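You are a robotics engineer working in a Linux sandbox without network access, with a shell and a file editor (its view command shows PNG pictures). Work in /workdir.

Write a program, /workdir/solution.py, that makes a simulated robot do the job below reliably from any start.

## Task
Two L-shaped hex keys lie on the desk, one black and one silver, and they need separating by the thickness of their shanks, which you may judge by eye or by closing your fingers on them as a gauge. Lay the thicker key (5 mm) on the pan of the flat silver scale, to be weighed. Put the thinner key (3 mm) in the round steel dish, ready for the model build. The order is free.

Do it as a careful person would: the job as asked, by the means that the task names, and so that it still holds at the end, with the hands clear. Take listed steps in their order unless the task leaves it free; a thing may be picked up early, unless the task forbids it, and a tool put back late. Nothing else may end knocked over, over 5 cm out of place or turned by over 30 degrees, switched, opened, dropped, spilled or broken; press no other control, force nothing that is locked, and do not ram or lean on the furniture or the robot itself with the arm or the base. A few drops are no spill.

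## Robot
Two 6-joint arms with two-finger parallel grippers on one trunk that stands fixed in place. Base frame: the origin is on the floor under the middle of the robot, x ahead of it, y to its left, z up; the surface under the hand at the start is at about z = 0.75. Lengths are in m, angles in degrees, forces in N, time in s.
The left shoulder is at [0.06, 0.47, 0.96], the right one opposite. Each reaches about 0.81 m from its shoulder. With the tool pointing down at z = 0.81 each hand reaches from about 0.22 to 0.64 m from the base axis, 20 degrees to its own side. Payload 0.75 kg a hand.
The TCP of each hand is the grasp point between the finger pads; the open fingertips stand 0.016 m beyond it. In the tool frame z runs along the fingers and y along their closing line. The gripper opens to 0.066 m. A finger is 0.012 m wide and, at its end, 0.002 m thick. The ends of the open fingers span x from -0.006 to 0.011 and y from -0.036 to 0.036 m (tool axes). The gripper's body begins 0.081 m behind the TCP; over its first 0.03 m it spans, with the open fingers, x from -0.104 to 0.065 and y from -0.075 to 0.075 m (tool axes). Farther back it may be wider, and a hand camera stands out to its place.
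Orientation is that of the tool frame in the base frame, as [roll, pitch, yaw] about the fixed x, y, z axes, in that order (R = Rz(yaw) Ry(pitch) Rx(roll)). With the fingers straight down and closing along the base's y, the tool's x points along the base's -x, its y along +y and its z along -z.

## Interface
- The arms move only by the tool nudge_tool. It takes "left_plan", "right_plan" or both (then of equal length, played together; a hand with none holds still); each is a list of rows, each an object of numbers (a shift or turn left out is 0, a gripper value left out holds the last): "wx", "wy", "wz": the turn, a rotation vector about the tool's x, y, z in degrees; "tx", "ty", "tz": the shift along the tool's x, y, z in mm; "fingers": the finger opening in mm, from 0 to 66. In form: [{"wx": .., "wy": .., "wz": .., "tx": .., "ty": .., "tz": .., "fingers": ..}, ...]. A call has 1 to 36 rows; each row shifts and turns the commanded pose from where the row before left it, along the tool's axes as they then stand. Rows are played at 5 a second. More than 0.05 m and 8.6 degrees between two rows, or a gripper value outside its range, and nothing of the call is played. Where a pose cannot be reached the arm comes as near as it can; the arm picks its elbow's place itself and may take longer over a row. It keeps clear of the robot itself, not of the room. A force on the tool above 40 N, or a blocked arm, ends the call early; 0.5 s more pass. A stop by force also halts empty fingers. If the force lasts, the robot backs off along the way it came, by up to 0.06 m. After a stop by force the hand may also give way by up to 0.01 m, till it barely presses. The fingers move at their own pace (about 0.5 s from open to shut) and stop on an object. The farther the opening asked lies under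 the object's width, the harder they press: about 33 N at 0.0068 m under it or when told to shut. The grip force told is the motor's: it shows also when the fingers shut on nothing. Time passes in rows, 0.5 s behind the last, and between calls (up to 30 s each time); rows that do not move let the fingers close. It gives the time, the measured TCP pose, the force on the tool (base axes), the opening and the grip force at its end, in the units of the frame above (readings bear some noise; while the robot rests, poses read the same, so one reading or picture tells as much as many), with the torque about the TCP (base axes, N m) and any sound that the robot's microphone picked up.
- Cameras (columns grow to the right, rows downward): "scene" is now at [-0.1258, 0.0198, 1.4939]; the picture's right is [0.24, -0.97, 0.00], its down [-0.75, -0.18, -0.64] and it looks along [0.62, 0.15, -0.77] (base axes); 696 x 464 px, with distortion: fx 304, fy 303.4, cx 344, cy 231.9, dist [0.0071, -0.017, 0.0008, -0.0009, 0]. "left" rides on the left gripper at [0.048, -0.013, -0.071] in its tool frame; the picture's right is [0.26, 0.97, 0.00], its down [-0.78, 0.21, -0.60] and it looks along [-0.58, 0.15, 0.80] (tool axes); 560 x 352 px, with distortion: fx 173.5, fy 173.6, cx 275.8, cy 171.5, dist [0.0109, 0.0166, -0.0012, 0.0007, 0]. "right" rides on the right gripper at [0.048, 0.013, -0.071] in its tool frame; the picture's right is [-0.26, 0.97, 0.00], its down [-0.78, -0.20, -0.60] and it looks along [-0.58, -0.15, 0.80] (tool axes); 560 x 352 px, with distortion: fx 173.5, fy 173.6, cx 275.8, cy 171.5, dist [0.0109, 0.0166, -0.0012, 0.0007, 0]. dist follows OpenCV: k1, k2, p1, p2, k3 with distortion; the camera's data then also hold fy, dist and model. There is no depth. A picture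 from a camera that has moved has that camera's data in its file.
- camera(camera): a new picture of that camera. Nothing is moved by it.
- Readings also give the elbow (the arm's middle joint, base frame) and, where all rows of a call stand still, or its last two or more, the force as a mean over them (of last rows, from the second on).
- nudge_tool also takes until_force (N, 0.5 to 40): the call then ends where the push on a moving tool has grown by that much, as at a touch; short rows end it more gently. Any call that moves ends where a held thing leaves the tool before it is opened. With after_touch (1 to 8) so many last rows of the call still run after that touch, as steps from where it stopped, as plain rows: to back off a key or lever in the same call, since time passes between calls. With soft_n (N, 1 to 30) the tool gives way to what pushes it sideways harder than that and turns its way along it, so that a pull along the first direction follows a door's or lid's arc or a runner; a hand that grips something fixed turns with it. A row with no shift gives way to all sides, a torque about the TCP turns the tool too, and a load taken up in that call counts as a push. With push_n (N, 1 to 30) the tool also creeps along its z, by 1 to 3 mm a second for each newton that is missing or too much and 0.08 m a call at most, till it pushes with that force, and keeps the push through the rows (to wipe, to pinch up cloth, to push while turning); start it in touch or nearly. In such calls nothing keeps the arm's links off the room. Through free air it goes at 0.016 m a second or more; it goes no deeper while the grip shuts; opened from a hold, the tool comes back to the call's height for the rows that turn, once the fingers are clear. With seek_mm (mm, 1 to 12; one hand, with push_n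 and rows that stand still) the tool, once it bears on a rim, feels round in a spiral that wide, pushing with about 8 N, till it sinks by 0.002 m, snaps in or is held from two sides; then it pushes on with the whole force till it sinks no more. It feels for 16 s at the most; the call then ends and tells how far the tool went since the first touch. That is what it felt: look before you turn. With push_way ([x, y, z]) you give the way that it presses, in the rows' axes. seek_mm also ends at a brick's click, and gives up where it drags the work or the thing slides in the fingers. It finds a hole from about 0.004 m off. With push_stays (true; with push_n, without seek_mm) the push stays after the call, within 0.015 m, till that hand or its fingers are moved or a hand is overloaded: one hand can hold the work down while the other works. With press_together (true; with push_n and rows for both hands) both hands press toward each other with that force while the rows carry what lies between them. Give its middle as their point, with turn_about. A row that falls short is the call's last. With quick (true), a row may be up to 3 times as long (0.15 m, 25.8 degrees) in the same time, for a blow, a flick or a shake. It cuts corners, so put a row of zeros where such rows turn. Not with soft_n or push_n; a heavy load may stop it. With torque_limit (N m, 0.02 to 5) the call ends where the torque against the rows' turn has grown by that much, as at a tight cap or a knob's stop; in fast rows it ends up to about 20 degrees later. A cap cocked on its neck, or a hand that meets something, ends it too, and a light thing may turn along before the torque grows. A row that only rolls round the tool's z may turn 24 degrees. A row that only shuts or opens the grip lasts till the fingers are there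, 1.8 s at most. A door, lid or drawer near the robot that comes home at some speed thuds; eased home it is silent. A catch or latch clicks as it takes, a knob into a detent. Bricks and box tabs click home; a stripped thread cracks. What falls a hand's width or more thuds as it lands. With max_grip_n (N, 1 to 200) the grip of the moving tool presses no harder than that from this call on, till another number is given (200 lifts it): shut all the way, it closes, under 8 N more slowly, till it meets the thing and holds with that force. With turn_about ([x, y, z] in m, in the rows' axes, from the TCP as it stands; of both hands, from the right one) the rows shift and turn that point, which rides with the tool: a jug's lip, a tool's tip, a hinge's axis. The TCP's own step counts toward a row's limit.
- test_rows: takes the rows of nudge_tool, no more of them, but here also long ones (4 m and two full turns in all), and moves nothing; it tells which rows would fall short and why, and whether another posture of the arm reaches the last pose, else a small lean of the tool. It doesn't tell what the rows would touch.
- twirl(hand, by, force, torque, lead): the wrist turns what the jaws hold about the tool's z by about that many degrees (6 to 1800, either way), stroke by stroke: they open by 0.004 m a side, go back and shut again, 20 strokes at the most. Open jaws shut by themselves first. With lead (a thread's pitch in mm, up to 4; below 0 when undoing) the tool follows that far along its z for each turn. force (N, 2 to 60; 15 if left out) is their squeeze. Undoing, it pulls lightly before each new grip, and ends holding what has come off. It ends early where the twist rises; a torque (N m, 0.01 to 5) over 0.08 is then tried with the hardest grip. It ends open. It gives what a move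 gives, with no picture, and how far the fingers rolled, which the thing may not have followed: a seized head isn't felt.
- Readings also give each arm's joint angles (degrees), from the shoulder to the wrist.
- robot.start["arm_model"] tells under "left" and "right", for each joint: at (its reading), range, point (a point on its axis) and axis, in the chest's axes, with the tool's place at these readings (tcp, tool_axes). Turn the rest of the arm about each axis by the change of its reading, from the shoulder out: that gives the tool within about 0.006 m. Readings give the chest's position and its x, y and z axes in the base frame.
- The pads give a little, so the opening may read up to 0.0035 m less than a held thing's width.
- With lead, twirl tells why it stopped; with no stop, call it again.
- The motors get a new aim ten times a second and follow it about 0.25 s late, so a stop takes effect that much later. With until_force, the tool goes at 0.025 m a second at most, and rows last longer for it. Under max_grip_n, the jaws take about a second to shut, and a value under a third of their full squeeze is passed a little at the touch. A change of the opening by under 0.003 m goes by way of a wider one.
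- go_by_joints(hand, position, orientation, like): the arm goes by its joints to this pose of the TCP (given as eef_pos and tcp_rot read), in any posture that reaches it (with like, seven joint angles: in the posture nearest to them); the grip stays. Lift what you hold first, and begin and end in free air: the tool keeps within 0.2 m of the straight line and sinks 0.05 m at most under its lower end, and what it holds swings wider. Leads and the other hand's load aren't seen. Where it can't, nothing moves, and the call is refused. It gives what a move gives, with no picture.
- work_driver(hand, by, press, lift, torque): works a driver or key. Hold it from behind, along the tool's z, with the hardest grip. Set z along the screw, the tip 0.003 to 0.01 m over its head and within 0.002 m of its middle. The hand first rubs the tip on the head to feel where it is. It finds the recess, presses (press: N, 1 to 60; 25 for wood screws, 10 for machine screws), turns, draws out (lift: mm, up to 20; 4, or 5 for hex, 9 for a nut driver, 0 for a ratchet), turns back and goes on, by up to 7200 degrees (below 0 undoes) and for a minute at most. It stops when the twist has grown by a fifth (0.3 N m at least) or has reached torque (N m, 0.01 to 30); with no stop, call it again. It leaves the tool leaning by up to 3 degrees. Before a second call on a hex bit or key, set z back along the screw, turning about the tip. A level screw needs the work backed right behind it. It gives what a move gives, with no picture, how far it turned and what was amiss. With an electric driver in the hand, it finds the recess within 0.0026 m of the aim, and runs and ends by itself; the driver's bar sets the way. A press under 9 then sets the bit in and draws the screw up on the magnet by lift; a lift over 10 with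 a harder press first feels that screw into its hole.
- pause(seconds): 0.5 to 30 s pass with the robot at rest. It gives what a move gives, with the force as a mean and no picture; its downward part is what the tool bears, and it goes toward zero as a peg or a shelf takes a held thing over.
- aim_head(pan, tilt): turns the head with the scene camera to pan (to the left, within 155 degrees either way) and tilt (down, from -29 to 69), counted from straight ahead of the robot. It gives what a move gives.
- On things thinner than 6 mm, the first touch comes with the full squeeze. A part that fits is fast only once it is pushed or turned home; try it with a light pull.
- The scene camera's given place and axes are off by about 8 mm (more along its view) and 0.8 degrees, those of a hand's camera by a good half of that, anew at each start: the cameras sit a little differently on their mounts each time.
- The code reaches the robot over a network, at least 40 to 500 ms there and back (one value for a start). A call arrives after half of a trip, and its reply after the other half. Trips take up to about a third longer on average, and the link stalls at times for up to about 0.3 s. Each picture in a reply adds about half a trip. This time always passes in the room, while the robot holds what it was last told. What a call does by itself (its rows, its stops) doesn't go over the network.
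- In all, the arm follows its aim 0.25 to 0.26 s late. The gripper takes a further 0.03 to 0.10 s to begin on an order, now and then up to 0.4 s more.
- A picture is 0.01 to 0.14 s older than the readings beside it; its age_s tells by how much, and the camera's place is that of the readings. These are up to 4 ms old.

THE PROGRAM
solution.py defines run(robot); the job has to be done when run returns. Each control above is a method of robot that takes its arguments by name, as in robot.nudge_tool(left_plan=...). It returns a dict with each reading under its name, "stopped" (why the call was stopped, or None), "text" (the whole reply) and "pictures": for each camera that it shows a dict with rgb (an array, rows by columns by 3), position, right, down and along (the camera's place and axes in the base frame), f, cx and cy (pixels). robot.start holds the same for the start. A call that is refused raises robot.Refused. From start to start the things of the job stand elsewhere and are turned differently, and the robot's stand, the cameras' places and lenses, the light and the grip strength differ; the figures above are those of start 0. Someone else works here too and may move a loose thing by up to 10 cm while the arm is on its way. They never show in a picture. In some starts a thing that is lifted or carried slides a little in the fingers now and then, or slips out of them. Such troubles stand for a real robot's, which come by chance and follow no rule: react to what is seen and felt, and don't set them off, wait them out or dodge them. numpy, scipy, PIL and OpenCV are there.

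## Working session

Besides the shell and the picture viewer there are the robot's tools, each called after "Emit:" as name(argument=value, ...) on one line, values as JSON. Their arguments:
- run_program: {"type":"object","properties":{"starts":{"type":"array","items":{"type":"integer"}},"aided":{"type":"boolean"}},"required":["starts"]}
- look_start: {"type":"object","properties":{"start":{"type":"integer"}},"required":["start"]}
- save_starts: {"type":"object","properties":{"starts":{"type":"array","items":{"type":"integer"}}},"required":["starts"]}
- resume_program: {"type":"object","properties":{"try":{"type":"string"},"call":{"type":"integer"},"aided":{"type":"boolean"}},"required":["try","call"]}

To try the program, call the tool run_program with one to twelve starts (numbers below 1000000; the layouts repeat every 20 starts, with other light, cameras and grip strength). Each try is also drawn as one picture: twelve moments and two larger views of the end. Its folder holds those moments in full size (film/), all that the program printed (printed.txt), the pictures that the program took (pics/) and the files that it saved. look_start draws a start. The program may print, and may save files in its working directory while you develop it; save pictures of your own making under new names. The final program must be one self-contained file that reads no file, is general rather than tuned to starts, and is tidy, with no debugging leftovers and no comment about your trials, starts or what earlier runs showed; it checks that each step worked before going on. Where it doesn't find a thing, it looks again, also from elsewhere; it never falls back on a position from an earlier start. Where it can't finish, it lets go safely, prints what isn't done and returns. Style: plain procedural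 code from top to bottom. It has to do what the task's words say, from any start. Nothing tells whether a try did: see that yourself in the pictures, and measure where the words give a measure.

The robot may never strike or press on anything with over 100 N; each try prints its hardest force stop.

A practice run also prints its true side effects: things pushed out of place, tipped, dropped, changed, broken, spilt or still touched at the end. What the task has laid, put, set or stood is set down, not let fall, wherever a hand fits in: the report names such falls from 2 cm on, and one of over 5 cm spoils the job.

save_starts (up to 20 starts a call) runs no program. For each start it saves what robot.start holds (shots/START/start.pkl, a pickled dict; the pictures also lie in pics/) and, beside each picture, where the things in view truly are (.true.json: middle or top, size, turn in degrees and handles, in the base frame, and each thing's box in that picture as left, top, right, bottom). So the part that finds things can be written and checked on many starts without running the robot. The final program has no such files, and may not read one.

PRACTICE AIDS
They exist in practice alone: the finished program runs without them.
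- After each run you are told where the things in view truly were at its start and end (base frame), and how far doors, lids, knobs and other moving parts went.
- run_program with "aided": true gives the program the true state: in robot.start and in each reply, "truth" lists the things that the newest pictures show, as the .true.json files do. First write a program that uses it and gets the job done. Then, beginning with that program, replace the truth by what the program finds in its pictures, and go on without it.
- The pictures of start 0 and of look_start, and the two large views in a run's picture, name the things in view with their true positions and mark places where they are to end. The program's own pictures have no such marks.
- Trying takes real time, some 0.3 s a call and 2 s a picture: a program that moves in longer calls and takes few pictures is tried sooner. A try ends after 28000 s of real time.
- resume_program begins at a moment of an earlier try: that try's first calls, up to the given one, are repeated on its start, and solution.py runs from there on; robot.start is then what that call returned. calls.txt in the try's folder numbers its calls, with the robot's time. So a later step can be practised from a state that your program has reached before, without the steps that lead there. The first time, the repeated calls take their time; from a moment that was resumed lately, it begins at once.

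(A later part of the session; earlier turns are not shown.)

```bash
cd /workdir && cat solution.py
```

```text
"""Sorts two hex keys by the thickness of their shanks: the thick one onto the scale, the thin one into the dish.

The head camera finds the things, a hand camera lines the fingers up, and the shut fingers gauge the shank.
Every round looks afresh, so a key that was moved or has slipped is simply fetched from where it now lies.
"""
import itertools

import cv2
import numpy as np
from scipy.spatial.transform import Rotation

# The things (m).
DESK = 0.75
THICKNESS = {"thick": 0.005, "thin": 0.003}
LENGTH = {"thick": 0.090, "thin": 0.061}        # shank, from its free end to the bend
LEG = 0.35                                      # short leg, as a share of the shank
HOLDS = ((0, 0.58), (0, 0.38), (0, 0.78), (0, 0.16), (1, 0.7))      # shank or leg and how far along, best first
SCALE_TOP = DESK + 0.018
SCALE_HALF = (0.11, 0.085)
PAN_HALF = (0.073, 0.07)
PAN_OFFSET = 0.018                              # from the scale's middle, away from its display
BUTTON = np.array([-0.086, -0.055])             # the scale's tare button, from the scale's middle
DISH_RIM = DESK + 0.021
DISH_FLOOR = DESK + 0.004
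DISH_RADIUS = 0.051
PLACE = {"thick": "scale", "thin": "dish"}
NAME = {"thick": "thick key", "thin": "thin key", "scale": "scale", "dish": "dish"}
SEEN_AT = {"thick": DESK + 0.002, "thin": DESK + 0.002, "scale": SCALE_TOP, "dish": DISH_RIM}
SURE = {"thick": 0.55, "thin": 0.5, "scale": 0.2, "dish": 0.25}     # fit from which a thing counts as seen
LINE = 0.009                                    # contrast from which a line in the dish is the key
WORK_AREA = (np.array([0.44, 0.0]), np.array([0.26, 0.55]))         # middle and half size

# The robot (m, degrees; finger openings in mm).
SHOULDER = {"left": np.array([0.06, 0.47, 0.96]), "right": np.array([0.06, -0.47, 0.96])}
TIP = 0.016                                     # from the TCP to the fingertips
PINCH = np.array([0.0027, 0, TIP])              # between the fingertips, in the tool frame
HAND_LENGTH = 0.216                             # from the wrist to the fingertips
ARM_LENGTH = 0.606                              # from the shoulder to the wrist, in two equal links
PLATFORM = 0.232                                # the gripper's body has to stay ahead of this x
DOWN = np.diag([-1.0, 1.0, -1.0])
WIDE, NARROW, SHUT = 66, 22, 0
EMPTY = 0.0005                                  # an opening under this holds nothing
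GAUGE = 0.0034                                  # an opening over this holds the thick key
CARRY = DESK + 0.038                            # clears the scale and the dish
ROOM = 0.012                                    # enough between the fingers and an edge
EASY = 7                                        # cost up to which one hand both picks and lays
STRAY = 0.22                                    # how far a key may have got from where the hand left it
ROUNDS = 10
HEAD_VIEWS = ((0, 55), (-15, 48), (15, 60))     # pan and tilt
SEARCH_GRID = [(x, y) for y in (0.11, 0.32, -0.11, -0.32) for x in (0.33, 0.49)]    # where the hands look around


# ---------------------------------------------------------------- geometry

def wrap(angle):
    return (angle + 180.0) % 360.0 - 180.0


def unit(angle):
    return np.array([np.cos(np.radians(angle)), np.sin(np.radians(angle))])


def level_axes(angle):
    return np.array([unit(angle), unit(angle + 90)])


def distance(a, b):
    return float(np.hypot(a[0] - b[0], a[1] - b[1]))


def bearing(hand, point):
    """Direction from the hand's shoulder to a point."""
    return np.degrees(np.arctan2(point[1] - SHOULDER[hand][1], point[0] - SHOULDER[hand][0]))


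# A pose is [x, y, z, heading, lean x, lean y]: the place between the fingertips, the way that the
# side without the camera faces, and the degrees by which the fingers point off straight down.

def pose_axes(pose):
    lean = Rotation.from_rotvec([pose[5], -pose[4], 0], degrees=True)
    return (lean * Rotation.from_euler("z", pose[3], degrees=True)).as_matrix() @ DOWN


def raised(pose, by):
    return pose + [0, 0, by, 0, 0, 0]


def leaning(heading, pitch, roll):
    """Lean in the base frame from a pitch along the heading and a roll to its left."""
    return (pitch * unit(heading) + roll * unit(heading + 90)).T


def pitch_and_roll(pose, heading):
    return pose[4:] @ unit(heading), pose[4:] @ unit(heading + 90)


def wrist_place(hand, poses):
    """Where the wrist is, counted from the shoulder."""
    lean = np.radians(poses[..., 4:])
    tilt = np.linalg.norm(lean, axis=-1, keepdims=True)
    fingers = np.concatenate([lean * np.sinc(tilt / np.pi), -np.cos(tilt)], axis=-1)
    return poses[..., :3] - HAND_LENGTH * fingers - SHOULDER[hand]


def joint_angles(hand, pose):
    """Swing of the arm, lift of the upper arm, half the elbow's bend, and the wrist's three angles."""
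    x, y, z = wrist_place(hand, pose)
    stretch = min(np.linalg.norm([x, y, z]) / ARM_LENGTH, 1)
    swing, slope, bend = np.degrees([np.arctan2(y, x), np.arctan2(z, np.hypot(x, y)), np.arccos(stretch)])
    pitch, roll = pitch_and_roll(pose, swing)
    return np.array([swing, slope + bend, bend, pose[3] - swing, pitch - slope + bend, roll])


def joint_pose(hand, angles):
    swing, lift, bend, turn, pitch, roll = angles
    level, up = ARM_LENGTH * np.cos(np.radians(bend)) * unit(lift - bend)
    pose = np.r_[0, 0, 0, swing + turn, leaning(swing, pitch + lift - 2 * bend, roll)]
    pose[:3] = np.r_[level * unit(swing), up] - wrist_place(hand, pose)
    return pose


def tool_pose(reading, hand):
    axes = Rotation.from_euler("xyz", reading[hand + "_tcp_rot"], degrees=True).as_matrix()
    return np.array(reading[hand + "_eef_pos"]), axes


def measured(state, hand):
    tcp, axes = tool_pose(state["reading"], hand)
    tip = tcp + axes @ PINCH
    lean = np.degrees(axes[:2, 2]) / np.sinc(np.arccos(min(-axes[2, 2], 1)) / np.pi)
    level = Rotation.from_rotvec([-lean[1], lean[0], 0], degrees=True).apply(-axes[:, 0])
    outward = bearing(hand, tip)
    return np.array([*tip, outward + wrap(np.degrees(np.arctan2(level[1], level[0])) - outward), *lean])


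def opening(state, hand):
    return state["reading"][hand + "_gripper_width"]


# ---------------------------------------------------------------- pictures

def project(view, points):
    """Pixels (column, row) of points in the base frame."""
    ray = points - view["position"]
    depth = np.maximum(ray @ view["along"], 1e-3)
    x, y = ray @ view["right"] / depth, ray @ view["down"] / depth
    k1, k2, p1, p2, k3 = view["dist"]
    r2 = np.minimum(x * x + y * y, 5.0)
    gain = 1 + r2 * (k1 + r2 * (k2 + r2 * k3))
    column = view["cx"] + view["f"] * (x * gain + 2 * p1 * x * y + p2 * (r2 + 2 * x * x))
    row = view["cy"] + view["fy"] * (y * gain + p1 * (r2 + 2 * y * y) + 2 * p2 * x * y)
    return np.clip(np.stack([column, row], -1), -5000, 5000).astype(np.float32)


def sample(image, pixels):
    """Values of an image at a table of (column, row); zero outside it."""
    parts = [cv2.remap(image, pixels[i:i + 30000].astype(np.float32), None, cv2.INTER_LINEAR)
             for i in range(0, len(pixels), 30000)]
    return np.concatenate(parts)


def brightness(view):
    return np.log(view["rgb"].astype(np.float32).mean(2) + 25)


def finger_edges(width, backs):
    """Front and inner edge of each finger at these distances behind its tip (tool frame)."""
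    backs = np.asarray(backs)[:, None]
    for side in (-1, 1):
        front = [0.0073, side * (width / 2 + 0.0024), TIP] + backs * [0.2, side * 0.45, -1]
        inner = [-0.002, side * width / 2, TIP] + backs * [-0.42, side * 0.13, -1]
        yield side, front, inner


def mount_error(view, tcp, axes, width):
    """How far a hand camera sits from its given place (tool frame), from the open fingers' outline."""
    points, outward = [], []
    for side, front, inner in finger_edges(width, np.linspace(0, 0.018, 10)):
        end = [[x, side * width / 2, TIP] for x in np.linspace(-0.001, 0.006, 5)]
        points += [*front[1:], *inner[1:], *end]
        outward += [[1, 0.3 * side, 0]] * 9 + [[-0.3, -side, 0]] * 9 + [[0, -side, 0]] * 5
    points, outward = np.array(points), np.array(outward) * 0.0007
    light = cv2.GaussianBlur(brightness(view), (0, 0), 0.8)
    best = np.zeros(3)
    for step, count in ((0.0012, 10), (0.0003, 5)):
        shifts = best + step * np.array(list(itertools.product(range(-count, count + 1), repeat=3)))
        outside, inside = (sample(light, project(view, tcp + (points + way - shifts[:, None]) @ axes.T))
                           for way in (outward, -outward))
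        contrast = np.tanh((outside - inside) / 0.8).mean(1)
        best = shifts[np.argmax(contrast - 100 * (shifts ** 2).sum(1))]
    return best, contrast.max()


def past_fingers(view, tcp, axes, width):
    """Mask of the pixels that the fingers leave free."""
    free = np.ones(view["rgb"].shape[:2], np.uint8)
    for side, front, inner in finger_edges(width, [0, 0.025, 0.05]):
        flank = [[0.014, side * (width / 2 + y), z] for y, z in ((0.026, -0.025), (0.042, -0.04))]
        root = [[x, side * (width / 2 + y), -0.065] for x, y in ((0.02, 0.045), (-0.04, 0.01))]
        outline = project(view, tcp + np.vstack([front[:2], flank, root, inner[::-1]]) @ axes.T)
        cv2.fillPoly(free, [outline.astype(np.int32)], 0)
    return cv2.erode(free, np.ones((5, 5), np.uint8))


def top_view(view, centre, half, step, height):
    """The picture as seen from above on a level plane: columns run along x, rows along y."""
    xs, ys = (np.arange(c - h, c + h, step) for c, h in zip(centre, half))
    x, y = np.meshgrid(xs, ys)
    pixels = project(view, np.stack([x, y, np.full_like(x, height)], -1))
    light = cv2.remap(brightness(view), pixels, None, cv2.INTER_CUBIC, borderMode=cv2.BORDER_REPLICATE)
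    seen = cv2.remap(view["free"], pixels, None, cv2.INTER_NEAREST)
    return light, cv2.erode(seen, np.ones((3, 3), np.uint8)).astype(np.float32), np.array([xs[0], ys[0]])


def slopes(light, spread):
    """Steepness at each pixel, and its direction as cosine and sine of twice the angle."""
    gx, gy = (cv2.Scharr(light, cv2.CV_32F, *d) / 32 for d in ((1, 0), (0, 1)))
    c, s, total = (cv2.GaussianBlur(a, (0, 0), spread) for a in (gx * gx - gy * gy, 2 * gx * gy, gx * gx + gy * gy))
    return np.hypot(gx, gy), c / (total + 1e-9), s / (total + 1e-9)


def line_field(light, seen, step):
    """Marks thin lines, darker or brighter than the ground on both sides."""
    light = cv2.GaussianBlur(light, (0, 0), 0.0008 / step)
    disc = cv2.getStructuringElement(cv2.MORPH_ELLIPSE, (int(0.006 / step) * 2 + 1,) * 2)
    ground = cv2.morphologyEx(light, cv2.MORPH_CLOSE, disc)
    seen = seen * (ground > np.percentile(light[seen > 0], 75) - 1.1)
    bright = light - cv2.medianBlur((light * 40).astype(np.uint8), int(0.008 / step) * 2 + 1) / np.float32(40)
    bright = np.minimum(bright, cv2.morphologyEx(light, cv2.MORPH_TOPHAT, disc))
    depth = np.maximum(np.maximum(ground - light, bright) - 0.015, 0)
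    strength = depth / (0.05 + 0.3 * cv2.dilate(depth, disc) + 0.7 * depth) * seen
    strength = cv2.GaussianBlur(strength, (0, 0), 0.0007 / step)
    _, c, s = slopes(light, 0.002 / step)
    return np.dstack([strength * c, strength * s, strength, seen])


def edge_field(light, seen, step):
    """Marks sharp edges."""
    steep, c, s = slopes(cv2.GaussianBlur(light, (0, 0), 0.6), 1.0)
    steep = steep * seen
    strength = steep / (6.0 * step + cv2.dilate(steep, np.ones((3, 3), np.uint8)))
    strength = cv2.GaussianBlur(strength * steep / (steep + 6.0 * step), (0, 0), 0.8)
    return np.dstack([strength * c, strength * s, strength, seen])


# A shape is a table of points: x, y, direction across its outline there, weight.
# Points of negative weight lie where the ground has to be plain.

def key_shape(kind, side):
    """From the middle of the shank: x toward the bend, the short leg toward y * side."""
    shank = [(x, 0, 90, 0.6 / 14) for x in np.linspace(-0.47, 0.41, 14)]
    leg = [(0.5, y, 0, 0.4 / 5) for y in np.linspace(0.11, LEG - 0.03, 5)]
    ends = [(x, y, 0, -0.07) for x, y in ((-0.59, 0), (-0.67, 0), (0.64, 0), (0.72, 0), (0.5, -0.14),
                                          (0.5, -0.22), (0.5, LEG + 0.09), (0.5, LEG + 0.17))]
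    flanks = [(x, y, 0, -0.05) for x in (-0.4, -0.2, 0, 0.2) for y in (-0.16, 0.16)]
    return np.array(shank + leg + ends + flanks) * [LENGTH[kind], LENGTH[kind] * side, 1, 1]


def dish_shape():
    rim = [(*DISH_RADIUS * unit(a), a, 1 / 40) for a in range(0, 360, 9)]
    around = [(*1.22 * DISH_RADIUS * unit(a), 0, -0.4 / 20) for a in range(0, 360, 18)]
    return np.array(rim + around)


def scale_shape():
    """From the middle of the scale: x away from its display."""
    a, b = SCALE_HALF
    ends = [(s * a, y, 0, 0.2 / 9) for s in (-1, 1) for y in np.linspace(0.015 - b, b - 0.015, 9)]
    sides = [(x, s * b, 90, 0.22 / 11) for s in (-1, 1) for x in np.linspace(0.015 - a, a - 0.015, 11)]
    corners = [(p * (a - 0.005), q * (b - 0.005), 45 * p * q, 0.02) for p in (-1, 1) for q in (-1, 1)]
    button = [(*(BUTTON + 0.009 * unit(t)), t, 0.01) for t in range(0, 360, 45)]
    pan = [(x, y, 0, -0.03) for x in (-0.04, 0, 0.04, 0.08) for y in (-0.055, 0, 0.055)]
    return np.array(ends + sides + corners + button + pan)


def placed(points, poses):
    """Where a shape's points lie at each pose: x, y, yaw, size, and the shear and stretch of a thing seen aslant."""
    px, py, yaw, size, shear, stretch = poses.T.astype(np.float32)[:, :, None]
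    x, y = points.T.astype(np.float32)
    x, y = x + shear * y, stretch * y
    c, s = size * np.cos(np.radians(yaw)), size * np.sin(np.radians(yaw))
    return np.stack([px + c * x - s * y, py + s * x + c * y], -1)


def rate(search, shape, poses):
    """How well the shape fits at each pose, less a cost for being out of shape or not where it is expected."""
    expected, across, weight = search["expected"], np.radians(shape[:, 2]), shape[:, 3]
    pixels = (placed(shape[:, :2], poses) - search["corner"].astype(np.float32)) / search["step"]
    found = sample(search["field"], pixels)
    skew = np.outer(np.arctan2(poses[:, 4], poses[:, 5]), np.cos(across) ** 2)
    on, twice = weight > 0, (2 * (np.radians(poses[:, 2:3]) + across - skew)).astype(np.float32)
    fit = (found[..., 0] * np.cos(twice) + found[..., 1] * np.sin(twice))[:, on] @ weight[on]
    clutter = found[:, ~on, 2] @ weight[~on]
    seen = np.maximum(0.25 + 0.75 * found[:, on, 3] @ weight[on], 0.6 if expected else 0.85)
    cost = (poses[:, 3:] - [1, 0, 1]) ** 2 @ [2 if search["aslant"] else 5, 0.2, 0.3]
    if expected:
        cost += 0.1 * np.tanh(np.hypot(*(poses[:, :2] - expected["at"]).T) / 0.04) - 0.05
        if expected["kind"] != "dish":
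            cost += 0.1 * np.tanh(abs(wrap(poses[:, 2] - expected["yaw"])) / 40)
    return (fit + clutter) / seen - cost


def match(search, shape, anchors):
    """Best fits of a shape, as (score, pose): tried with an anchor point on each marked pixel, then refined."""
< truncated lines 305-637 >
... """The hand that is to lay the key, unless the key lies too far from it."""
    return layer if grip_pose(layer, key)[1] < max(EASY, grip_pose(other(layer), key)[1]) else other(layer)


# ---------------------------------------------------------------- looking

def look_over(robot, state, pan, tilt):
    for hand in SHOULDER:
        park(robot, state, hand)
    return head_picture(robot, state, pan, tilt)


def look_from(robot, state, hand, thing, away):
    park(robot, state, other(hand))
    rise(robot, state, hand, DESK + 0.09)
    go(robot, state, hand, look_pose(hand, thing, away), WIDE, tolerance=0.03, step=0.04)
    return hand_picture(robot, state, hand)


def with_height(state, view, key):
    """A key that lies wholly or partly on the scale is measured again at that height."""
    scale = state["places"].get("scale")
    share = np.clip(0.5 - outside(scale, key["points"]) / 0.02, 0, 1).mean() if scale else 0
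    if share == 0:
        return key
    key = dict(key, height=key["height"] + share * (SCALE_TOP - DESK))
    return spot(view, key, 0.03, known=True) or key


def candidates(state, view, kind, centre, half):
    """What may be the thing in this picture, the likeliest first."""
    left_at = state["left_at"].get(kind)
    kinds = tuple(THICKNESS) if kind in THICKNESS else (kind,)
    things = []
    for thing in find(view, kinds, centre, half, SEEN_AT[kind], aslant=left_at is not None):
        if thing["kind"] != kind or thing["score"] < 0.7 * SURE[kind]:
            continue
        if kind in THICKNESS:
            thing = with_hold(state, with_height(state, view, thing))
        if left_at is not None:
            strayed = distance(thing["at"], left_at)
            thing["score"] += 0.2 * np.exp(-(strayed / 0.07) ** 2) - 0.15 * (strayed > STRAY)
        things.append(thing)
    return [(thing, view) for thing in sorted(things, key=lambda t: -t["score"])]


def look_around(robot, state, kind, at):
    """What is likeliest to be the thing, as a hand sees the desk around this point."""
    area = {"at": np.array(at), "height": DESK}
    view = look_from(robot, state, nearest_hand(area), area, 0.2)
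    return candidates(state, view, kind, area["at"], 0.18)[:1]


def sightings(robot, state, kind, overview):
    """Yields what may be the thing, with its picture: from the head in several directions, then from the hands."""
    doubtful = []
    for direction in HEAD_VIEWS:
        view = overview if direction == HEAD_VIEWS[0] else look_over(robot, state, *direction)
        seen = candidates(state, view, kind, *WORK_AREA)
        yield from (pair for pair in seen[:2] if pair[0]["score"] > 1.1 * SURE[kind])
        doubtful += seen
    if kind in state["left_at"]:
        yield from look_around(robot, state, kind, state["left_at"][kind])
    yield from sorted(doubtful, key=lambda pair: -pair[0]["score"])[:5]
    for at in SEARCH_GRID:
        yield from look_around(robot, state, kind, at)


def locate(robot, state, kind, overview, layer=None):
    """Finds a thing and, unless it is the scale in plain view, confirms it from close by.

    Gives the thing, its picture, the hand that is to go there, and the first sighting."""
    checked = []
    for guess, view in sightings(robot, state, kind, overview):
        hand = picking_hand(guess, layer) if layer else nearest_hand(guess)
        if kind == "scale" and guess["score"] > SURE[kind]:
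            return guess, view, hand, guess
        if all(distance(guess["at"], earlier["at"]) > 0.03 or guess["score"] > earlier["score"] + 0.1
               for earlier in checked):
            checked.append(guess)
            for away in (0.12, 0.22):
                view = look_from(robot, state, hand, guess, away)
                thing = spot(view, guess)
                if thing and thing["score"] + guess["score"] > 2.2 * SURE[kind]:
                    return thing, view, hand, guess
    print(f"The {NAME[kind]} is not to be seen.")
    return None, None, None, None


def free_spot(overview, giver):
    """A bare patch of the desk where one hand can leave a key for the other, or None."""
    step = 0.003
    light, seen, corner = top_view(overview, *WORK_AREA, step, DESK)
    steep = slopes(cv2.GaussianBlur(light, (0, 0), 1.0), 1.0)[0]
    bare = (steep < 0.025) & (light > np.percentile(light, 75) - 0.45) & (seen > 0)
    room = cv2.distanceTransform(np.pad(bare.astype(np.uint8), 1), cv2.DIST_L2, 5)[1:-1, 1:-1] * step
    rows, columns = np.nonzero(room > 0.045)
    if len(rows) == 0:
        return None
    spots = corner + step * np.c_[columns, rows]
    giving, taking = (np.hypot(*(spots - SHOULDER[hand][:2]).T) for hand in (giver, other(giver)))
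    cost = np.maximum(np.maximum(giving - 0.04, taking), 0.54) - 2 * np.minimum(room[rows, columns], 0.075)
    return {"kind": "desk", "at": spots[np.argmin(cost + np.maximum(PLATFORM + 0.08 - spots[:, 0], 0))], "far": True}


def within(place, key):
    """Whether all of the key is in the dish or on the scale's pan."""
    if place["kind"] == "dish":
        return outside(place, key["points"]).max() < 0
    return np.all(abs((key["points"] - target(place)[0][:2]) @ level_axes(place["yaw"]).T) < PAN_HALF)


def lies_on(view, kind, place):
    """Whether the picture shows the key lying where it belongs."""
    if place["kind"] == "dish":
        return line_in_dish(view, place) > LINE
    keys = find(view, (kind,), target(place)[0][:2], 0.07, SCALE_TOP + 0.002)
    return any(key["score"] > SURE[kind] and within(place, key) for key in keys)


# ---------------------------------------------------------------- handling

def holds(state, hand):
    return EMPTY < opening(state, hand) < 0.008


def line_up(robot, state, hand, key):
    """Brings the open fingers just over the key, by eye. Gives the key and the grip pose, or None, None."""
    low = False
    for _ in range(7):
        grip = grip_pose(hand, key, measured(state, hand)[3])[0]
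        if grip is None:
            break
        hover = max(0.018, DISH_RIM + 0.012 - grip[2] if key["at_edge"] or key["aslant"] else 0)
        above = raised(grip, hover if low else 0.05)
        go(robot, state, hand, above, NARROW if low else WIDE, tolerance=0.003 if low else 0.008)
        found = spot(hand_picture(robot, state, hand), key, 0.022, known=True)
        if found is None and not (key["aslant"] and key["at_edge"]):    # an edge may hide part of a fallen key
            break
        key, here = found or key, measured(state, hand)
        at, yaw = grip_line(key)
        along, across = abs(level_axes(here[3]) @ (at - here[:2]))
        askew = abs(wrap(2 * (yaw - here[3]))) / 2
        if low and across < 0.004 and along < 0.007 and askew < 6:
            return key, np.r_[here[:2], grip[2], here[3:]]
        low = np.hypot(along, across) < 0.02 and askew < 20
    print(f"The fingers could not be lined up with the {NAME[key['kind']]}; looking again.")
    return None, None


def let_go(robot, state, hand):
    """Opens the resting fingers a little and backs away along them."""
    ease_off(robot, state, hand)
    command(robot, state, hand, [], 13, rest=4)
    pose = measured(state, hand)
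    go(robot, state, hand, np.r_[pose[:3] - 0.04 * pose_axes(pose)[:, 2], pose[3:]], tolerance=0.015, step=0.012)


def draw_out(robot, state, hand, key):
    """Slides a key on the desk away from the scale or the dish, since it may reach under their overhang."""
    pose = measured(state, hand)
    for place in state["places"].values():
        beside = pose[2] < DESK + 0.01 and outside(place, pose[None, :2])[0] > -0.005
        if beside and outside(place, np.vstack([key["points"], key["at"]])).min() < 0.01:
            away = 0.045 * (key["at"] - place["at"]) / distance(key["at"], place["at"])
            go(robot, state, hand, pose + [*away, 0.002, 0, 0, 0], step=0.01)


def pick_up(robot, state, hand, key, grip):
    """Shuts the fingers on the shank and gauges it. Gives the height to carry it at, or None."""
    gap = touch_down(robot, state, hand, grip[2])
    if gap < 0.016:
        resting = raised(state["aim"][hand], 0.002)
        ease_off(robot, state, hand)
        command(robot, state, hand, [], 9, rest=3)
        command(robot, state, hand, [resting])
        if not command(robot, state, hand, [], SHUT, rest=5):
            command(robot, state, hand, [], SHUT, rest=5)
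        gauged = "thick" if opening(state, hand) > GAUGE else "thin"
        propped = key["aslant"] and key["at_edge"]      # it then sits deeper in the pads and reads too thin
        if holds(state, hand) and (gauged == key["kind"] or (propped and gauged == "thin")):
            print(f"Holding the {NAME[key['kind']]}; the fingers read {1000 * opening(state, hand):.1f} mm.")
            draw_out(robot, state, hand, key)
            return CARRY + np.clip(gap, 0 if key["at_edge"] else -0.008, 0.008)
    print(f"No good grip on the {NAME[key['kind']]}.")
    let_go(robot, state, hand)
    return None


def carry(robot, state, hand, pose, height):
    """Lifts the key and takes it low over the desk to above a pose, its shank level. False if it is lost."""
    start, goal = (np.r_[p[:2], height, p[3], pitch_and_roll(p, p[3])] for p in (measured(state, hand), pose))
    count = int(max(distance(start, goal) / 0.06, abs(goal[3] - start[3]) / 35)) + 1
    for station in np.linspace(start, goal, count + 1):
        station[4:] = leaning(*station[3:])
        wrist = wrist_place(hand, station)
        station[:3] -= wrist * max(1 - 0.592 / np.linalg.norm(wrist), 0)
        station[0] -= min(platform_gap(station), 0)
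        go(robot, state, hand, station, tolerance=0.008, step=0.015)
        if not holds(state, hand):
            print("The key slipped from the fingers.")
            return False
    return True


def set_down(robot, state, hand, pose, highest):
    """Lowers the key till it rests and lets go. False if it meets something at the wrong height."""
    go(robot, state, hand, raised(pose, 0.018), tolerance=0.004)
    if holds(state, hand) and not -0.014 < touch_down(robot, state, hand, pose[2]) < highest and holds(state, hand):
        return False
    let_go(robot, state, hand)
    return True


def lay(robot, state, hand, key, grip, height, place):
    """Carries the key over the place, looks whether that has moved, and sets it down. False if it did not."""
    for _ in range(3):
        pose = lay_pose(hand, key, grip, place)[0]
        if pose is None or not carry(robot, state, hand, pose, height):
            return False
        found = None
        if place["kind"] != "desk":
            view = head_picture(robot, state, *HEAD_VIEWS[0]) if place["far"] else hand_picture(robot, state, hand)
            found = spot(view, place)
        shift, place = (found or place)["at"] - place["at"], found or place
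        if np.hypot(*shift) < 0.015:
            highest = 0.014 if place["kind"] == "dish" else 0.022
            return set_down(robot, state, hand, pose + [*shift, 0, 0, 0, 0], highest)
    return False


def put_away(robot, state, hand):
    """Sets a held key down where the hand is."""
    if holds(state, hand):
        touch_down(robot, state, hand, DESK)
        let_go(robot, state, hand)


def transfer(robot, state, hand, key, grip, place):
    """Picks the key up and lays it on the place; where it cannot be laid, it is put back."""
    height = pick_up(robot, state, hand, key, grip)
    if height is None:
        return
    state["tried"].clear()
    if not lay(robot, state, hand, key, grip, height, place) and holds(state, hand):
        carry(robot, state, hand, grip, height)
        put_away(robot, state, hand)
    state["left_at"][key["kind"]] = measured(state, hand)[:2]


# ---------------------------------------------------------------- the job

def shifted(place, offset):
    """A place that the head saw, moved by this offset."""
    return dict(place, at=place["at"] + offset) if place and place["far"] else place


def deliver(robot, state, kind):
    """True if the key lies on its place. If not, one go at taking it there, or to where that can be done from."""
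    overview = look_over(robot, state, *HEAD_VIEWS[0])
    place, view, layer, first_seen = locate(robot, state, PLACE[kind], overview)
    if place is None:
        return False
    state["places"][place["kind"]] = first_seen
    if kind in state["left_at"] and lies_on(view, kind, place):
        return True

    key, _, hand, first_seen = locate(robot, state, kind, overview, layer)
    if key is None:
        return False
    if within(place, key):
        return True
    if hand == layer and picking_hand(key, layer) != layer:
        hand = other(layer)
        key = spot(look_from(robot, state, hand, key, 0.12), key) or key
    state["tried"].append(grip_line(key)[0])
    key, grip = line_up(robot, state, hand, key)
    if key is None:
        return False

    # Head and hand place the key a little differently; the same then holds for a place that the head saw.
    difference = key["at"] - first_seen["at"] if first_seen["far"] else np.zeros(2)
    offset = np.clip(difference, -0.04, 0.04)
    state["head_offset"] = state["head_offset"] + offset
    state["places"] = {name: shifted(seen, offset) for name, seen in state["places"].items()}
    if np.any(offset != difference):
        print(f"The {NAME[kind]} may have been moved; looking again.")
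        return False

    place = shifted(place, offset)
    if hand != layer or lay_pose(hand, key, grip, place)[0] is None:
        place = shifted(free_spot(overview, hand), offset)
    if place and lay_pose(hand, key, grip, place)[0] is not None:
        transfer(robot, state, hand, key, grip, place)
    return False


def run(robot):
    state = {
        "reading": robot.start,
        "lags": {hand: {"up": 1.6, "down": -0.4} for hand in SHOULDER},     # of each shoulder, in degrees
        "mount": {hand: (np.zeros(3), 0.3) for hand in SHOULDER},           # each hand camera's error, and its fit
        "head_offset": np.zeros(2),
        "places": {},           # the scale and the dish as last seen
        "left_at": {},          # where a hand last let go of each key, or lost it
        "tried": [],            # holds that have not led to a grip
    }
    state["aim"] = {hand: measured(state, hand) for hand in SHOULDER}
    done, in_a_row = dict.fromkeys(THICKNESS, False), 0
    try:
        for kind in ROUNDS * list(THICKNESS):
            done[kind] = deliver(robot, state, kind)
            in_a_row = in_a_row + 1 if done[kind] else 0
            if in_a_row == len(done):
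                break
    except robot.Refused as refusal:
        print(f"The robot refused a call: {refusal}")
    for hand in SHOULDER:
        put_away(robot, state, hand)
        park(robot, state, hand)
    for kind in THICKNESS:
        print(f"{'Done' if done[kind] else 'Not done'}: the {NAME[kind]} to the {NAME[PLACE[kind]]}.")
```

View /workdir/dev/m.png

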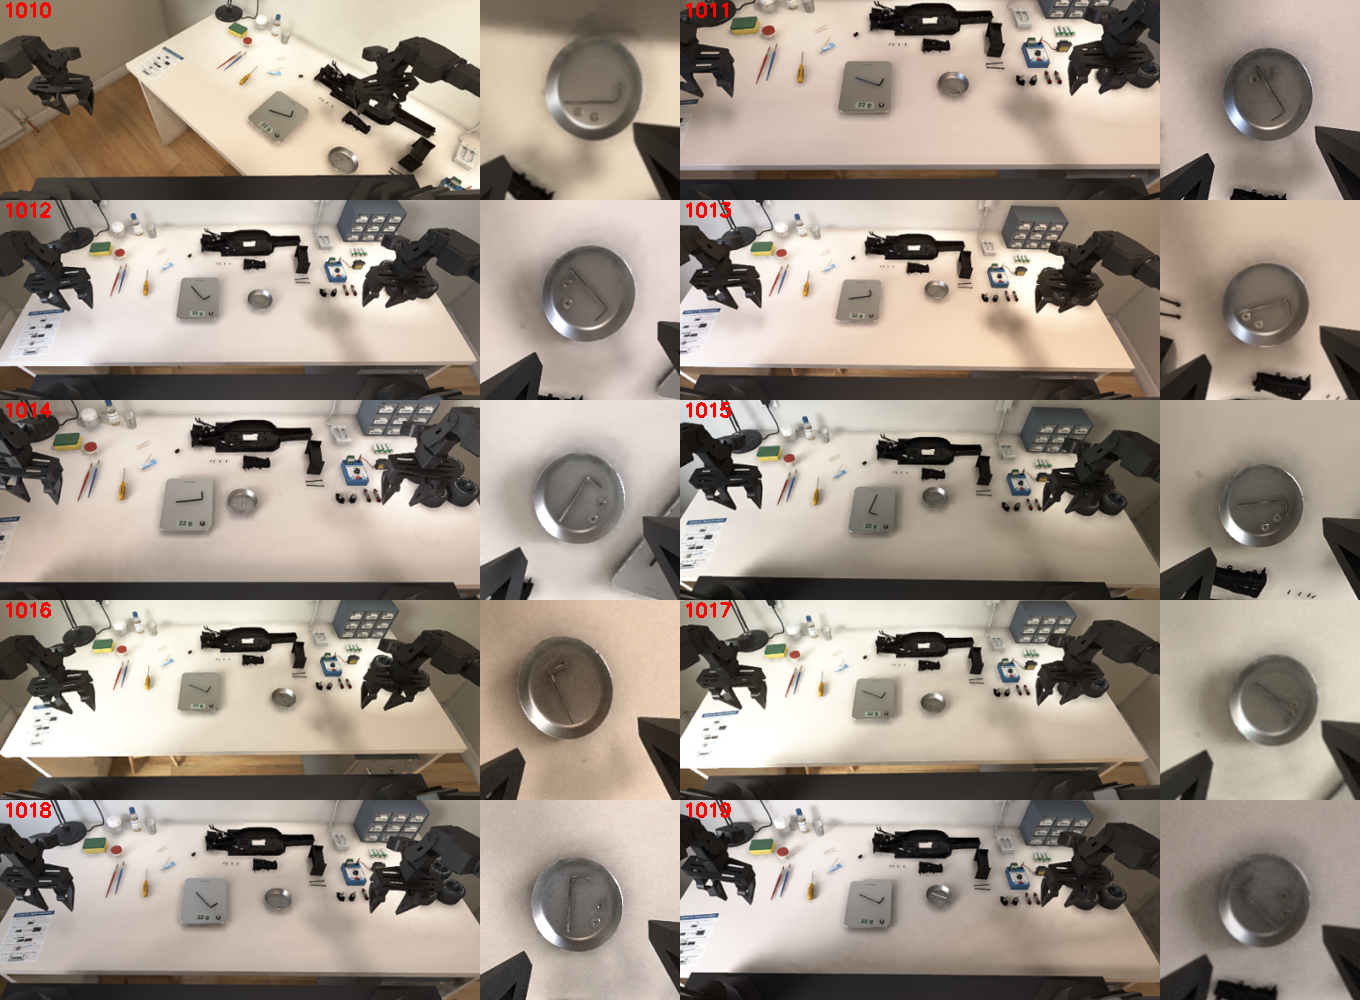

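```bash
cd /workdir && sed -n 303,640p solution.py; ls runs/018_start1010 runs/018_start1010/*/ | head -80
```

```text
def match(search, shape, anchors):
    """Best fits of a shape, as (score, pose): tried with an anchor point on each marked pixel, then refined."""
    field, step, aslant = search["field"], search["step"], search["aslant"]
    marked = np.hypot(field[..., 0], field[..., 1])
    rows, columns = np.nonzero((marked > 0.2) & (marked > 0.85 * cv2.dilate(marked, np.ones((3, 3), np.uint8))))
    if len(rows) == 0:
        return []
    stride = 1 + len(rows) // 6000
    rows, columns = rows[::stride], columns[::stride]
    smooth = cv2.GaussianBlur(field, (0, 0), 0.004 / step)[rows, columns]
    across = np.degrees(np.arctan2(smooth[:, 1], smooth[:, 0])) / 2
    poses = []
    for (x, y, direction, _), turn in itertools.product(shape[anchors], (-3, 0, 3, 177, 180, 183)):
        yaw = across - direction + turn
        place = search["corner"] + step * np.c_[columns, rows] - x * unit(yaw).T - y * unit(yaw + 90).T
        poses.append(np.c_[place, yaw, np.tile([1, 0, 1], (len(yaw), 1))])
    poses = np.vstack(poses)
    scores = rate(search, shape, poses)
    ways = [(0, -1, 1)] * 4 + [(0, -1, 1) if aslant else (0,)] * 2
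    moves = np.array(list(itertools.product(*ways))) * [step, step, 1.5, 0.025, 0.12, 0.1]
    play = np.array([0.22 if aslant else 0.12, 0.7, 0.45])
    fits = []
    for _ in range(8):
        pose = poses[np.argmax(scores)]
        scores[(np.hypot(*(poses[:, :2] - pose[:2]).T) < 0.008) & (abs(wrap(poses[:, 2] - pose[2])) < 20)] = -9
        for reach in (2, 1, 1, 1, 0.5, 0.5, 0.25, 0.25):
            tries = pose + reach * moves
            tries[:, 3:] = np.clip(tries[:, 3:], [1, 0, 1] - play, [1, 0, 1] + play)
            pose = tries[np.argmax(rate(search, shape, tries))]
        fits.append((float(rate(search, shape, pose[None])[0]), pose))
    return fits


def line_in_dish(view, dish):
    """Contrast of the clearest long straight line on the floor of the dish."""
    light = top_view(view, dish["at"], (0.05, 0.05), 0.001, DISH_FLOOR + 0.002)[0]
    detail = cv2.GaussianBlur(light, (0, 0), 0.7) - cv2.GaussianBlur(light, (0, 0), 1.5)
    grid = np.dstack(np.meshgrid(np.arange(-28, 29), np.arange(-24, 24.1, 0.5)))
    best = 0
    for angle, shift in itertools.product(range(0, 180, 2), (-8, 0, 8)):
        lines = sample(detail, 50 + (grid + [shift, 0]) @ level_axes(angle))
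        low, high = np.percentile(lines, (33, 67), axis=1)
        best = max(best, low.max(), -high.min())
    return best


def find(view, kinds, centre, half, height, expected=None, aslant=False):
    """Things of these kinds on a level plane within `half` of `centre`, the surest first.

    With `expected`, a thing that is partly hidden will do, and one near that pose is preferred.
    With `aslant`, a key need not lie flat."""
    keys = kinds[0] in THICKNESS
    step = (0.001 if keys else 0.0015) * (1.5 if view["far"] else 1)
    margin = 0.12 if kinds[0] == "scale" else 0.06
    light, seen, corner = top_view(view, centre, np.add(half, margin) * np.ones(2), step, height)
    if seen.sum() < 500:
        return []
    field = line_field(light, seen, step) if keys else edge_field(light, seen, step)
    search = {"field": field, "corner": corner, "step": step, "expected": expected, "aslant": aslant}
    things = []
    for kind, side in itertools.product(kinds, (1, -1) if keys else (1,)):
        if keys:
            shape, anchors = key_shape(kind, side), [3, 10]
        else:
            shape, anchors = (dish_shape(), [0]) if kind == "dish" else (scale_shape(), [4, 13, 22, 26, 33, 37])
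        for fit, pose in match(search, shape, anchors):
            thing = {"kind": kind, "score": fit, "at": pose[:2], "yaw": wrap(pose[2]), "height": height,
                     "far": view["far"], "aslant": aslant}
            if keys:        # its free end, its bend and the end of its short leg
                corners = LENGTH[kind] * np.array([[-0.5, 0], [0.5, 0], [0.5, LEG * side]])
                thing["points"] = placed(corners, pose[None])[0].astype(float)
            if np.all(abs(pose[:2] - centre) < half):
                things.append(thing)
    apart = []
    for thing in sorted(things, key=lambda t: -t["score"]):
        if all(distance(thing["at"], other["at"]) > 0.035 for other in apart):
            apart.append(thing)
    return apart


def head_picture(robot, state, pan, tilt):
    """A picture whose camera place is shifted so that it agrees with what the hands have seen."""
    state["reading"] = robot.aim_head(pan=pan, tilt=tilt)
    view = robot.camera(camera="scene")["pictures"]["scene"]
    position = view["position"] + np.r_[state["head_offset"], 0]
    return dict(view, far=True, position=position, free=np.ones(view["rgb"].shape[:2], np.uint8))


def hand_picture(robot, state, hand):
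    """A picture whose camera place is set right against the hand's own fingers."""
    view = robot.camera(camera=hand)["pictures"][hand]
    tcp, axes = tool_pose(state["reading"], hand)
    width = opening(state, hand)
    if width > 0.05:
        state["mount"][hand] = max(state["mount"][hand], mount_error(view, tcp, axes, width), key=lambda m: m[1])
    view = dict(view, far=False, position=view["position"] + axes @ state["mount"][hand][0])
    return dict(view, free=past_fingers(view, tcp, axes, width))


def spot(view, thing, half=0.14, known=False):
    """The thing as this picture shows it, or None. For a key that has not moved, a poorer fit will do.

    A key has to fit better than one of the other size, unless it is `known` which one it is."""
    kind = thing["kind"]
    kinds = tuple(THICKNESS) if kind in THICKNESS and not known else (kind,)
    for found in find(view, kinds, thing["at"], half, thing["height"], thing, thing["aslant"]):
        unmoved = np.exp(-(distance(found["at"], thing["at"]) / 0.02) ** 2) if kind in THICKNESS else 0
        if found["kind"] == kind and found["score"] > SURE[kind] * (1 - 0.3 * unmoved):
            return {**thing, **found}
    return None


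# ---------------------------------------------------------------- moving

def rows_to(start, goal, step):
    change = goal - start
    angle = abs(change[3]) + np.hypot(*change[4:])
    count = int(max(np.linalg.norm(change[:3]) / step, angle / 7.5)) + 1
    frames = [(p[:3] - pose_axes(p) @ PINCH, pose_axes(p)) for p in np.linspace(start, goal, count + 1)]
    rows = []
    for (tcp, axes), (next_tcp, next_axes) in zip(frames, frames[1:]):
        shift = axes.T @ (next_tcp - tcp) * 1000
        twist = Rotation.from_matrix(axes.T @ next_axes).as_rotvec(degrees=True)
        rows.append(dict(zip(("tx", "ty", "tz", "wx", "wy", "wz"), map(float, (*shift, *twist)))))
    return rows


# The soft joints trail their command. The shoulder does so by degrees, and differently up and down:
# these two lags are measured as the arm moves, and the command leads by them.

def shoulder_lag(state, hand):
    return joint_angles(hand, state["aim"][hand])[1] - joint_angles(hand, measured(state, hand))[1]


def with_lag(state, hand, lag):
    """The present command, changed at the shoulder alone so that it leads by this much."""
    angles = joint_angles(hand, state["aim"][hand])
    angles[1] += lag - shoulder_lag(state, hand)
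    return joint_pose(hand, angles)


def command(robot, state, hand, stations, fingers=None, step=0.03, rest=1):
    """Moves the commanded pose through the stations. False if the move was cut short."""
    path = [state["aim"][hand], *stations]
    rows = [row for start, goal in zip(path, stations) for row in rows_to(start, goal, step)]
    rows += [{} for _ in range(rest)]
    if fingers is not None:
        rows[0]["fingers"] = fingers
    for first in range(0, len(rows), 36):
        reading = state["reading"] = robot.nudge_tool(**{hand + "_plan": rows[first:first + 36]})
        if reading["stopped"] or "out of reach" in reading["text"]:
            state["aim"][hand] = measured(state, hand)
            if not reading["stopped"]:
                way = "up" if joint_angles(hand, path[-1])[1] > joint_angles(hand, path[0])[1] else "down"
                state["aim"][hand] = with_lag(state, hand, state["lags"][hand][way])
            return False
    state["aim"][hand] = path[-1]
    return True


def go(robot, state, hand, pose, fingers=None, tolerance=0.012, step=0.03):
    """Brings the fingertips to a pose; gives up when stopped for the second time."""
    wanted, lead, lags = joint_angles(hand, pose), np.zeros(6), state["lags"][hand]
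    stops = 0
    for _ in range(5):
        travel = (wanted - joint_angles(hand, measured(state, hand)))[1]
        way = "up" if travel > 0 else "down"
        lead[1] = lags[way] if abs(travel) > 0.3 else shoulder_lag(state, hand) + travel
        stations = [with_lag(state, hand, lead[1]), joint_pose(hand, wanted + lead)]
        if command(robot, state, hand, stations, fingers, step):
            lead += wanted - joint_angles(hand, measured(state, hand))
            if 0.3 < abs(travel) < 15:
                lags[way] = np.clip(lead[1], *((0, 4) if way == "up" else (-2.5, 1.5)))
        else:
            stops += 1
        if stops > 1 or np.linalg.norm((measured(state, hand) - pose)[:3]) < tolerance:
            break


def touch_down(robot, state, hand, surface):
    """Sinks in small steps till the hand stops following. Gives how far over the surface that was."""
    lag = state["lags"][hand]["down"]
    heights = [measured(state, hand)[2]]
    aim = with_lag(state, hand, min(lag, shoulder_lag(state, hand)))
    while heights[-1] > surface - 0.025 and len(heights) < 25:
        aim = raised(aim, -0.003)
        if not command(robot, state, hand, [aim], rest=0):
            break
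        heights.append(measured(state, hand)[2])
        under_way = heights[0] - heights[-1] > 0.004 or shoulder_lag(state, hand) < lag - 1.2
        stalled = under_way and len(heights) > 2 and heights[-3] - heights[-1] < 0.0015
        pressing = state["reading"][hand + "_wrist_force"][2] > 16 and heights[-2] - heights[-1] < 0.002
        if stalled or pressing:
            break
    return heights[-1] - surface


def ease_off(robot, state, hand):
    """Takes the weight off the fingertips without lifting them."""
    lags = state["lags"][hand]
    command(robot, state, hand, [with_lag(state, hand, 0.6 * lags["down"] + 0.4 * lags["up"])], rest=0)


def rise(robot, state, hand, height):
    pose = measured(state, hand)
    if pose[2] < height - 0.015:
        inward = -0.15 * (height - pose[2]) * unit(bearing(hand, pose))
        go(robot, state, hand, pose + [*inward, height - pose[2], 0, 0, 0], tolerance=0.02)


def park(robot, state, hand):
    """Takes the empty hand up and aside, out of the head camera's view of the work."""
    pose = np.array([0.3, 0.9 * SHOULDER[hand][1], 0.98, 0, 0, 0])
    if np.linalg.norm(measured(state, hand)[:3] - pose[:3]) > 0.04:
        rise(robot, state, hand, DESK + 0.13)
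        go(robot, state, hand, pose, WIDE, tolerance=0.03, step=0.04)


# ---------------------------------------------------------------- choosing poses

def platform_gap(poses):
    """How much nearer to the robot's platform the hand could come."""
    x, _, z, heading, lean_x, _ = poses.T
    return x - 0.1 * np.radians(lean_x) - 0.022 * abs(unit(heading)[1]) + 0.4 * (z - DESK) - PLATFORM


def strain(hand, poses):
    """Grows as the arm stretches out, winds up its wrist or nears the platform; over 20 a pose is of no use."""
    span = np.linalg.norm(wrist_place(hand, poses), axis=1)
    winding = abs(poses[:, 3] - bearing(hand, poses.T))
    gap = platform_gap(poses)
    effort = (np.maximum(span - 0.56, 0) / 0.018) ** 2 + (winding / 200) ** 2 + (np.minimum(gap - 0.01, 0) / 0.007) ** 2
    return effort + 30 * ((span > 0.592) | (winding > 150) | (gap < 0))


def easiest(hand, poses, costs):
    """The best of these poses and its cost, or no pose if the arm cannot work in any."""
    costs = costs + np.maximum(strain(hand, poses), strain(hand, raised(poses, 0.03)))
    best = np.argmin(costs)
    return (poses[best] if costs[best] < 20 else None), costs[best]


def grip_line(key):
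    """Where the key is to be held, and the way that it runs there."""
    part, share = key["hold"]
    start, end = key["points"][part:part + 2]
    return start + share * (end - start), np.degrees(np.arctan2(end[1] - start[1], end[0] - start[0]))


def outside(place, points):
    """How far these points lie outside the outline of the scale or the dish."""
    if place["kind"] == "dish":
        return np.linalg.norm(points - place["at"], axis=1) - DISH_RADIUS
    return np.max(abs((points - place["at"]) @ level_axes(place["yaw"]).T) - SCALE_HALF, axis=1)


def finger_room(state, key):
    """How far the open fingertips stay from the edges of the scale and the dish, and from the button."""
    at, yaw = grip_line(key)
    tips = at + np.array(list(itertools.product((-0.007, 0.007), (-0.015, 0, 0.015)))) @ level_axes(yaw)
    room = ROOM
    for place in state["places"].values():
        gaps = outside(place, tips)
        room = min(room, max(gaps.min(), -gaps.max()))
        if place["kind"] == "scale":
            button = place["at"] + BUTTON @ level_axes(place["yaw"])
            room = min(room, 3 * (np.linalg.norm(tips - button, axis=1).min() - 0.016))
    return room


def with_hold(state, key):
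    """The key with a hold that is in reach, leaves the fingers room and has not just failed."""
    options = [dict(key, hold=hold) for hold in HOLDS]
    rooms = np.array([finger_room(state, option) for option in options])
    doubts = [sum(distance(grip_line(option)[0], at) < 0.01 for at in state["tried"])
              + 5 * all(grip_pose(hand, option)[0] is None for hand in SHOULDER) for option in options]
    best = options[np.argmax(rooms - 0.002 * np.arange(len(HOLDS)) - 0.015 * np.array(doubts))]
    return dict(best, at_edge=rooms.min() < ROOM)


def grip_pose(hand, key, present=None):
    """Fingers across the key, as upright as the reach allows and not far from the present heading."""
    flip, pitch, roll = np.array(list(itertools.product((0, 180), range(-24, 25, 3), range(-14, 15, 2)))).T
    at, yaw = grip_line(key)
    heading = bearing(hand, at) + wrap(yaw + flip - bearing(hand, at))
    poses = np.c_[np.tile([*at, key["height"] - 0.002], (len(flip), 1)), heading, leaning(heading, pitch, roll)]
    turning = 0 if present is None else ((heading - present) / 400) ** 2
    shallow = 0.001 * roll / THICKNESS[key["kind"]]     # rolling lifts one fingertip off the desk
    return easiest(hand, poses, (pitch / 12) ** 2 + shallow ** 2 + turning)


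def target(place):
    """Where on a place the middle of the key belongs, and how far toward the arm it may lie instead."""
    if place["kind"] == "scale":
        return np.array([*(place["at"] + PAN_OFFSET * unit(place["yaw"])), SCALE_TOP]), 0.016
    return np.array([*place["at"], DISH_FLOOR if place["kind"] == "dish" else DESK]), 0.0


def lay_pose(hand, key, grip, place):
    """Lays the held part level on the place; for reach, the hand may roll about it with the other part up."""
    middle, slack = target(place)
    outward = bearing(hand, middle)
    along, across = level_axes(grip[3]) @ ([0.5, 0.1, 0.4] @ key["points"] - grip_line(key)[0])
    options = itertools.product(range(-150, 151, 10), (-4, 0, 4), range(0, 37, 2), (0, 0.5 * slack, slack))
    turn, pitch, roll, nearer = np.array(list(options)).T
    heading = outward + turn
    at = middle[:2] - np.outer(nearer, unit(outward)) - (along * unit(heading) + across * unit(heading + 90)).T
    held_pitch, held_roll = pitch_and_roll(grip, grip[3])
    full_roll = held_roll + np.sign(across) * roll
    poses = np.c_[at, np.full(len(turn), middle[2]), heading, leaning(heading, held_pitch + pitch, full_roll)]
    lifted = roll * max(abs(across) / 0.013, 1)
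    costs = (pitch / 4) ** 2 + (lifted / 16) ** 2 + (nearer / 0.012) ** 2 + ((heading - grip[3]) / 150) ** 2
    return easiest(hand, poses, costs + 30 * (abs(full_roll) > 30))


def look_pose(hand, thing, away):
    """The hand points just short of the thing from this far away, which keeps the fingers from hiding it."""
    outward = bearing(hand, thing["at"])
    lean = np.arange(0, 41, 2.0)
    back = np.outer(away * (np.sin(np.radians(lean)) + 0.1), unit(outward))
    poses = np.c_[thing["at"] - back, thing["height"] + away * np.cos(np.radians(lean)),
                  np.full(len(lean), outward), np.outer(lean, unit(outward))]
    return poses[np.argmin(strain(hand, poses) + (lean / 20) ** 2)]


def other(hand):
    return "left" if hand == "right" else "right"


def nearest_hand(thing):
    return min(SHOULDER, key=lambda hand: distance(SHOULDER[hand], thing["at"]))


def picking_hand(key, layer):
    """The hand that is to lay the key, unless the key lies too far from it."""
    return layer if grip_pose(layer, key)[1] < max(EASY, grip_pose(other(layer), key)[1]) else other(layer)


runs/018_start1010:
calls.txt
film
film.png
pics
printed.txt
solution.py

runs/018_start1010/film/:
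00_0s.png
01_12s.png
02_29s.png
03_42s.png
04_54s.png
05_70s.png
06_87s.png
07_103s.png
08_117s.png
09_131s.png
10_155s.png
11_166s.png

runs/018_start1010/pics/:
000_left.json
000_left.png
000_right.json
000_right.png
000_scene.json
000_scene.png
005_scene.json
005_scene.png
008_right.json
008_right.png
010_right.json
010_right.png
014_right.json
014_right.png
037_scene.json
037_scene.png
056_scene.json
056_scene.png
058_right.json
058_right.png
061_right.json
061_right.png
063_right.json
063_right.png
067_right.json
067_right.png
089_scene.json
089_scene.png
091_scene.json
091_scene.png
093_right.json
093_right.png
095_right.json
095_right.png
098_right.json
098_right.png
102_right.json
102_right.png
122_right.json
122_right.png
140_scene.json
140_scene.png
142_scene.json
142_scene.png
144_right.json
144_right.png
```

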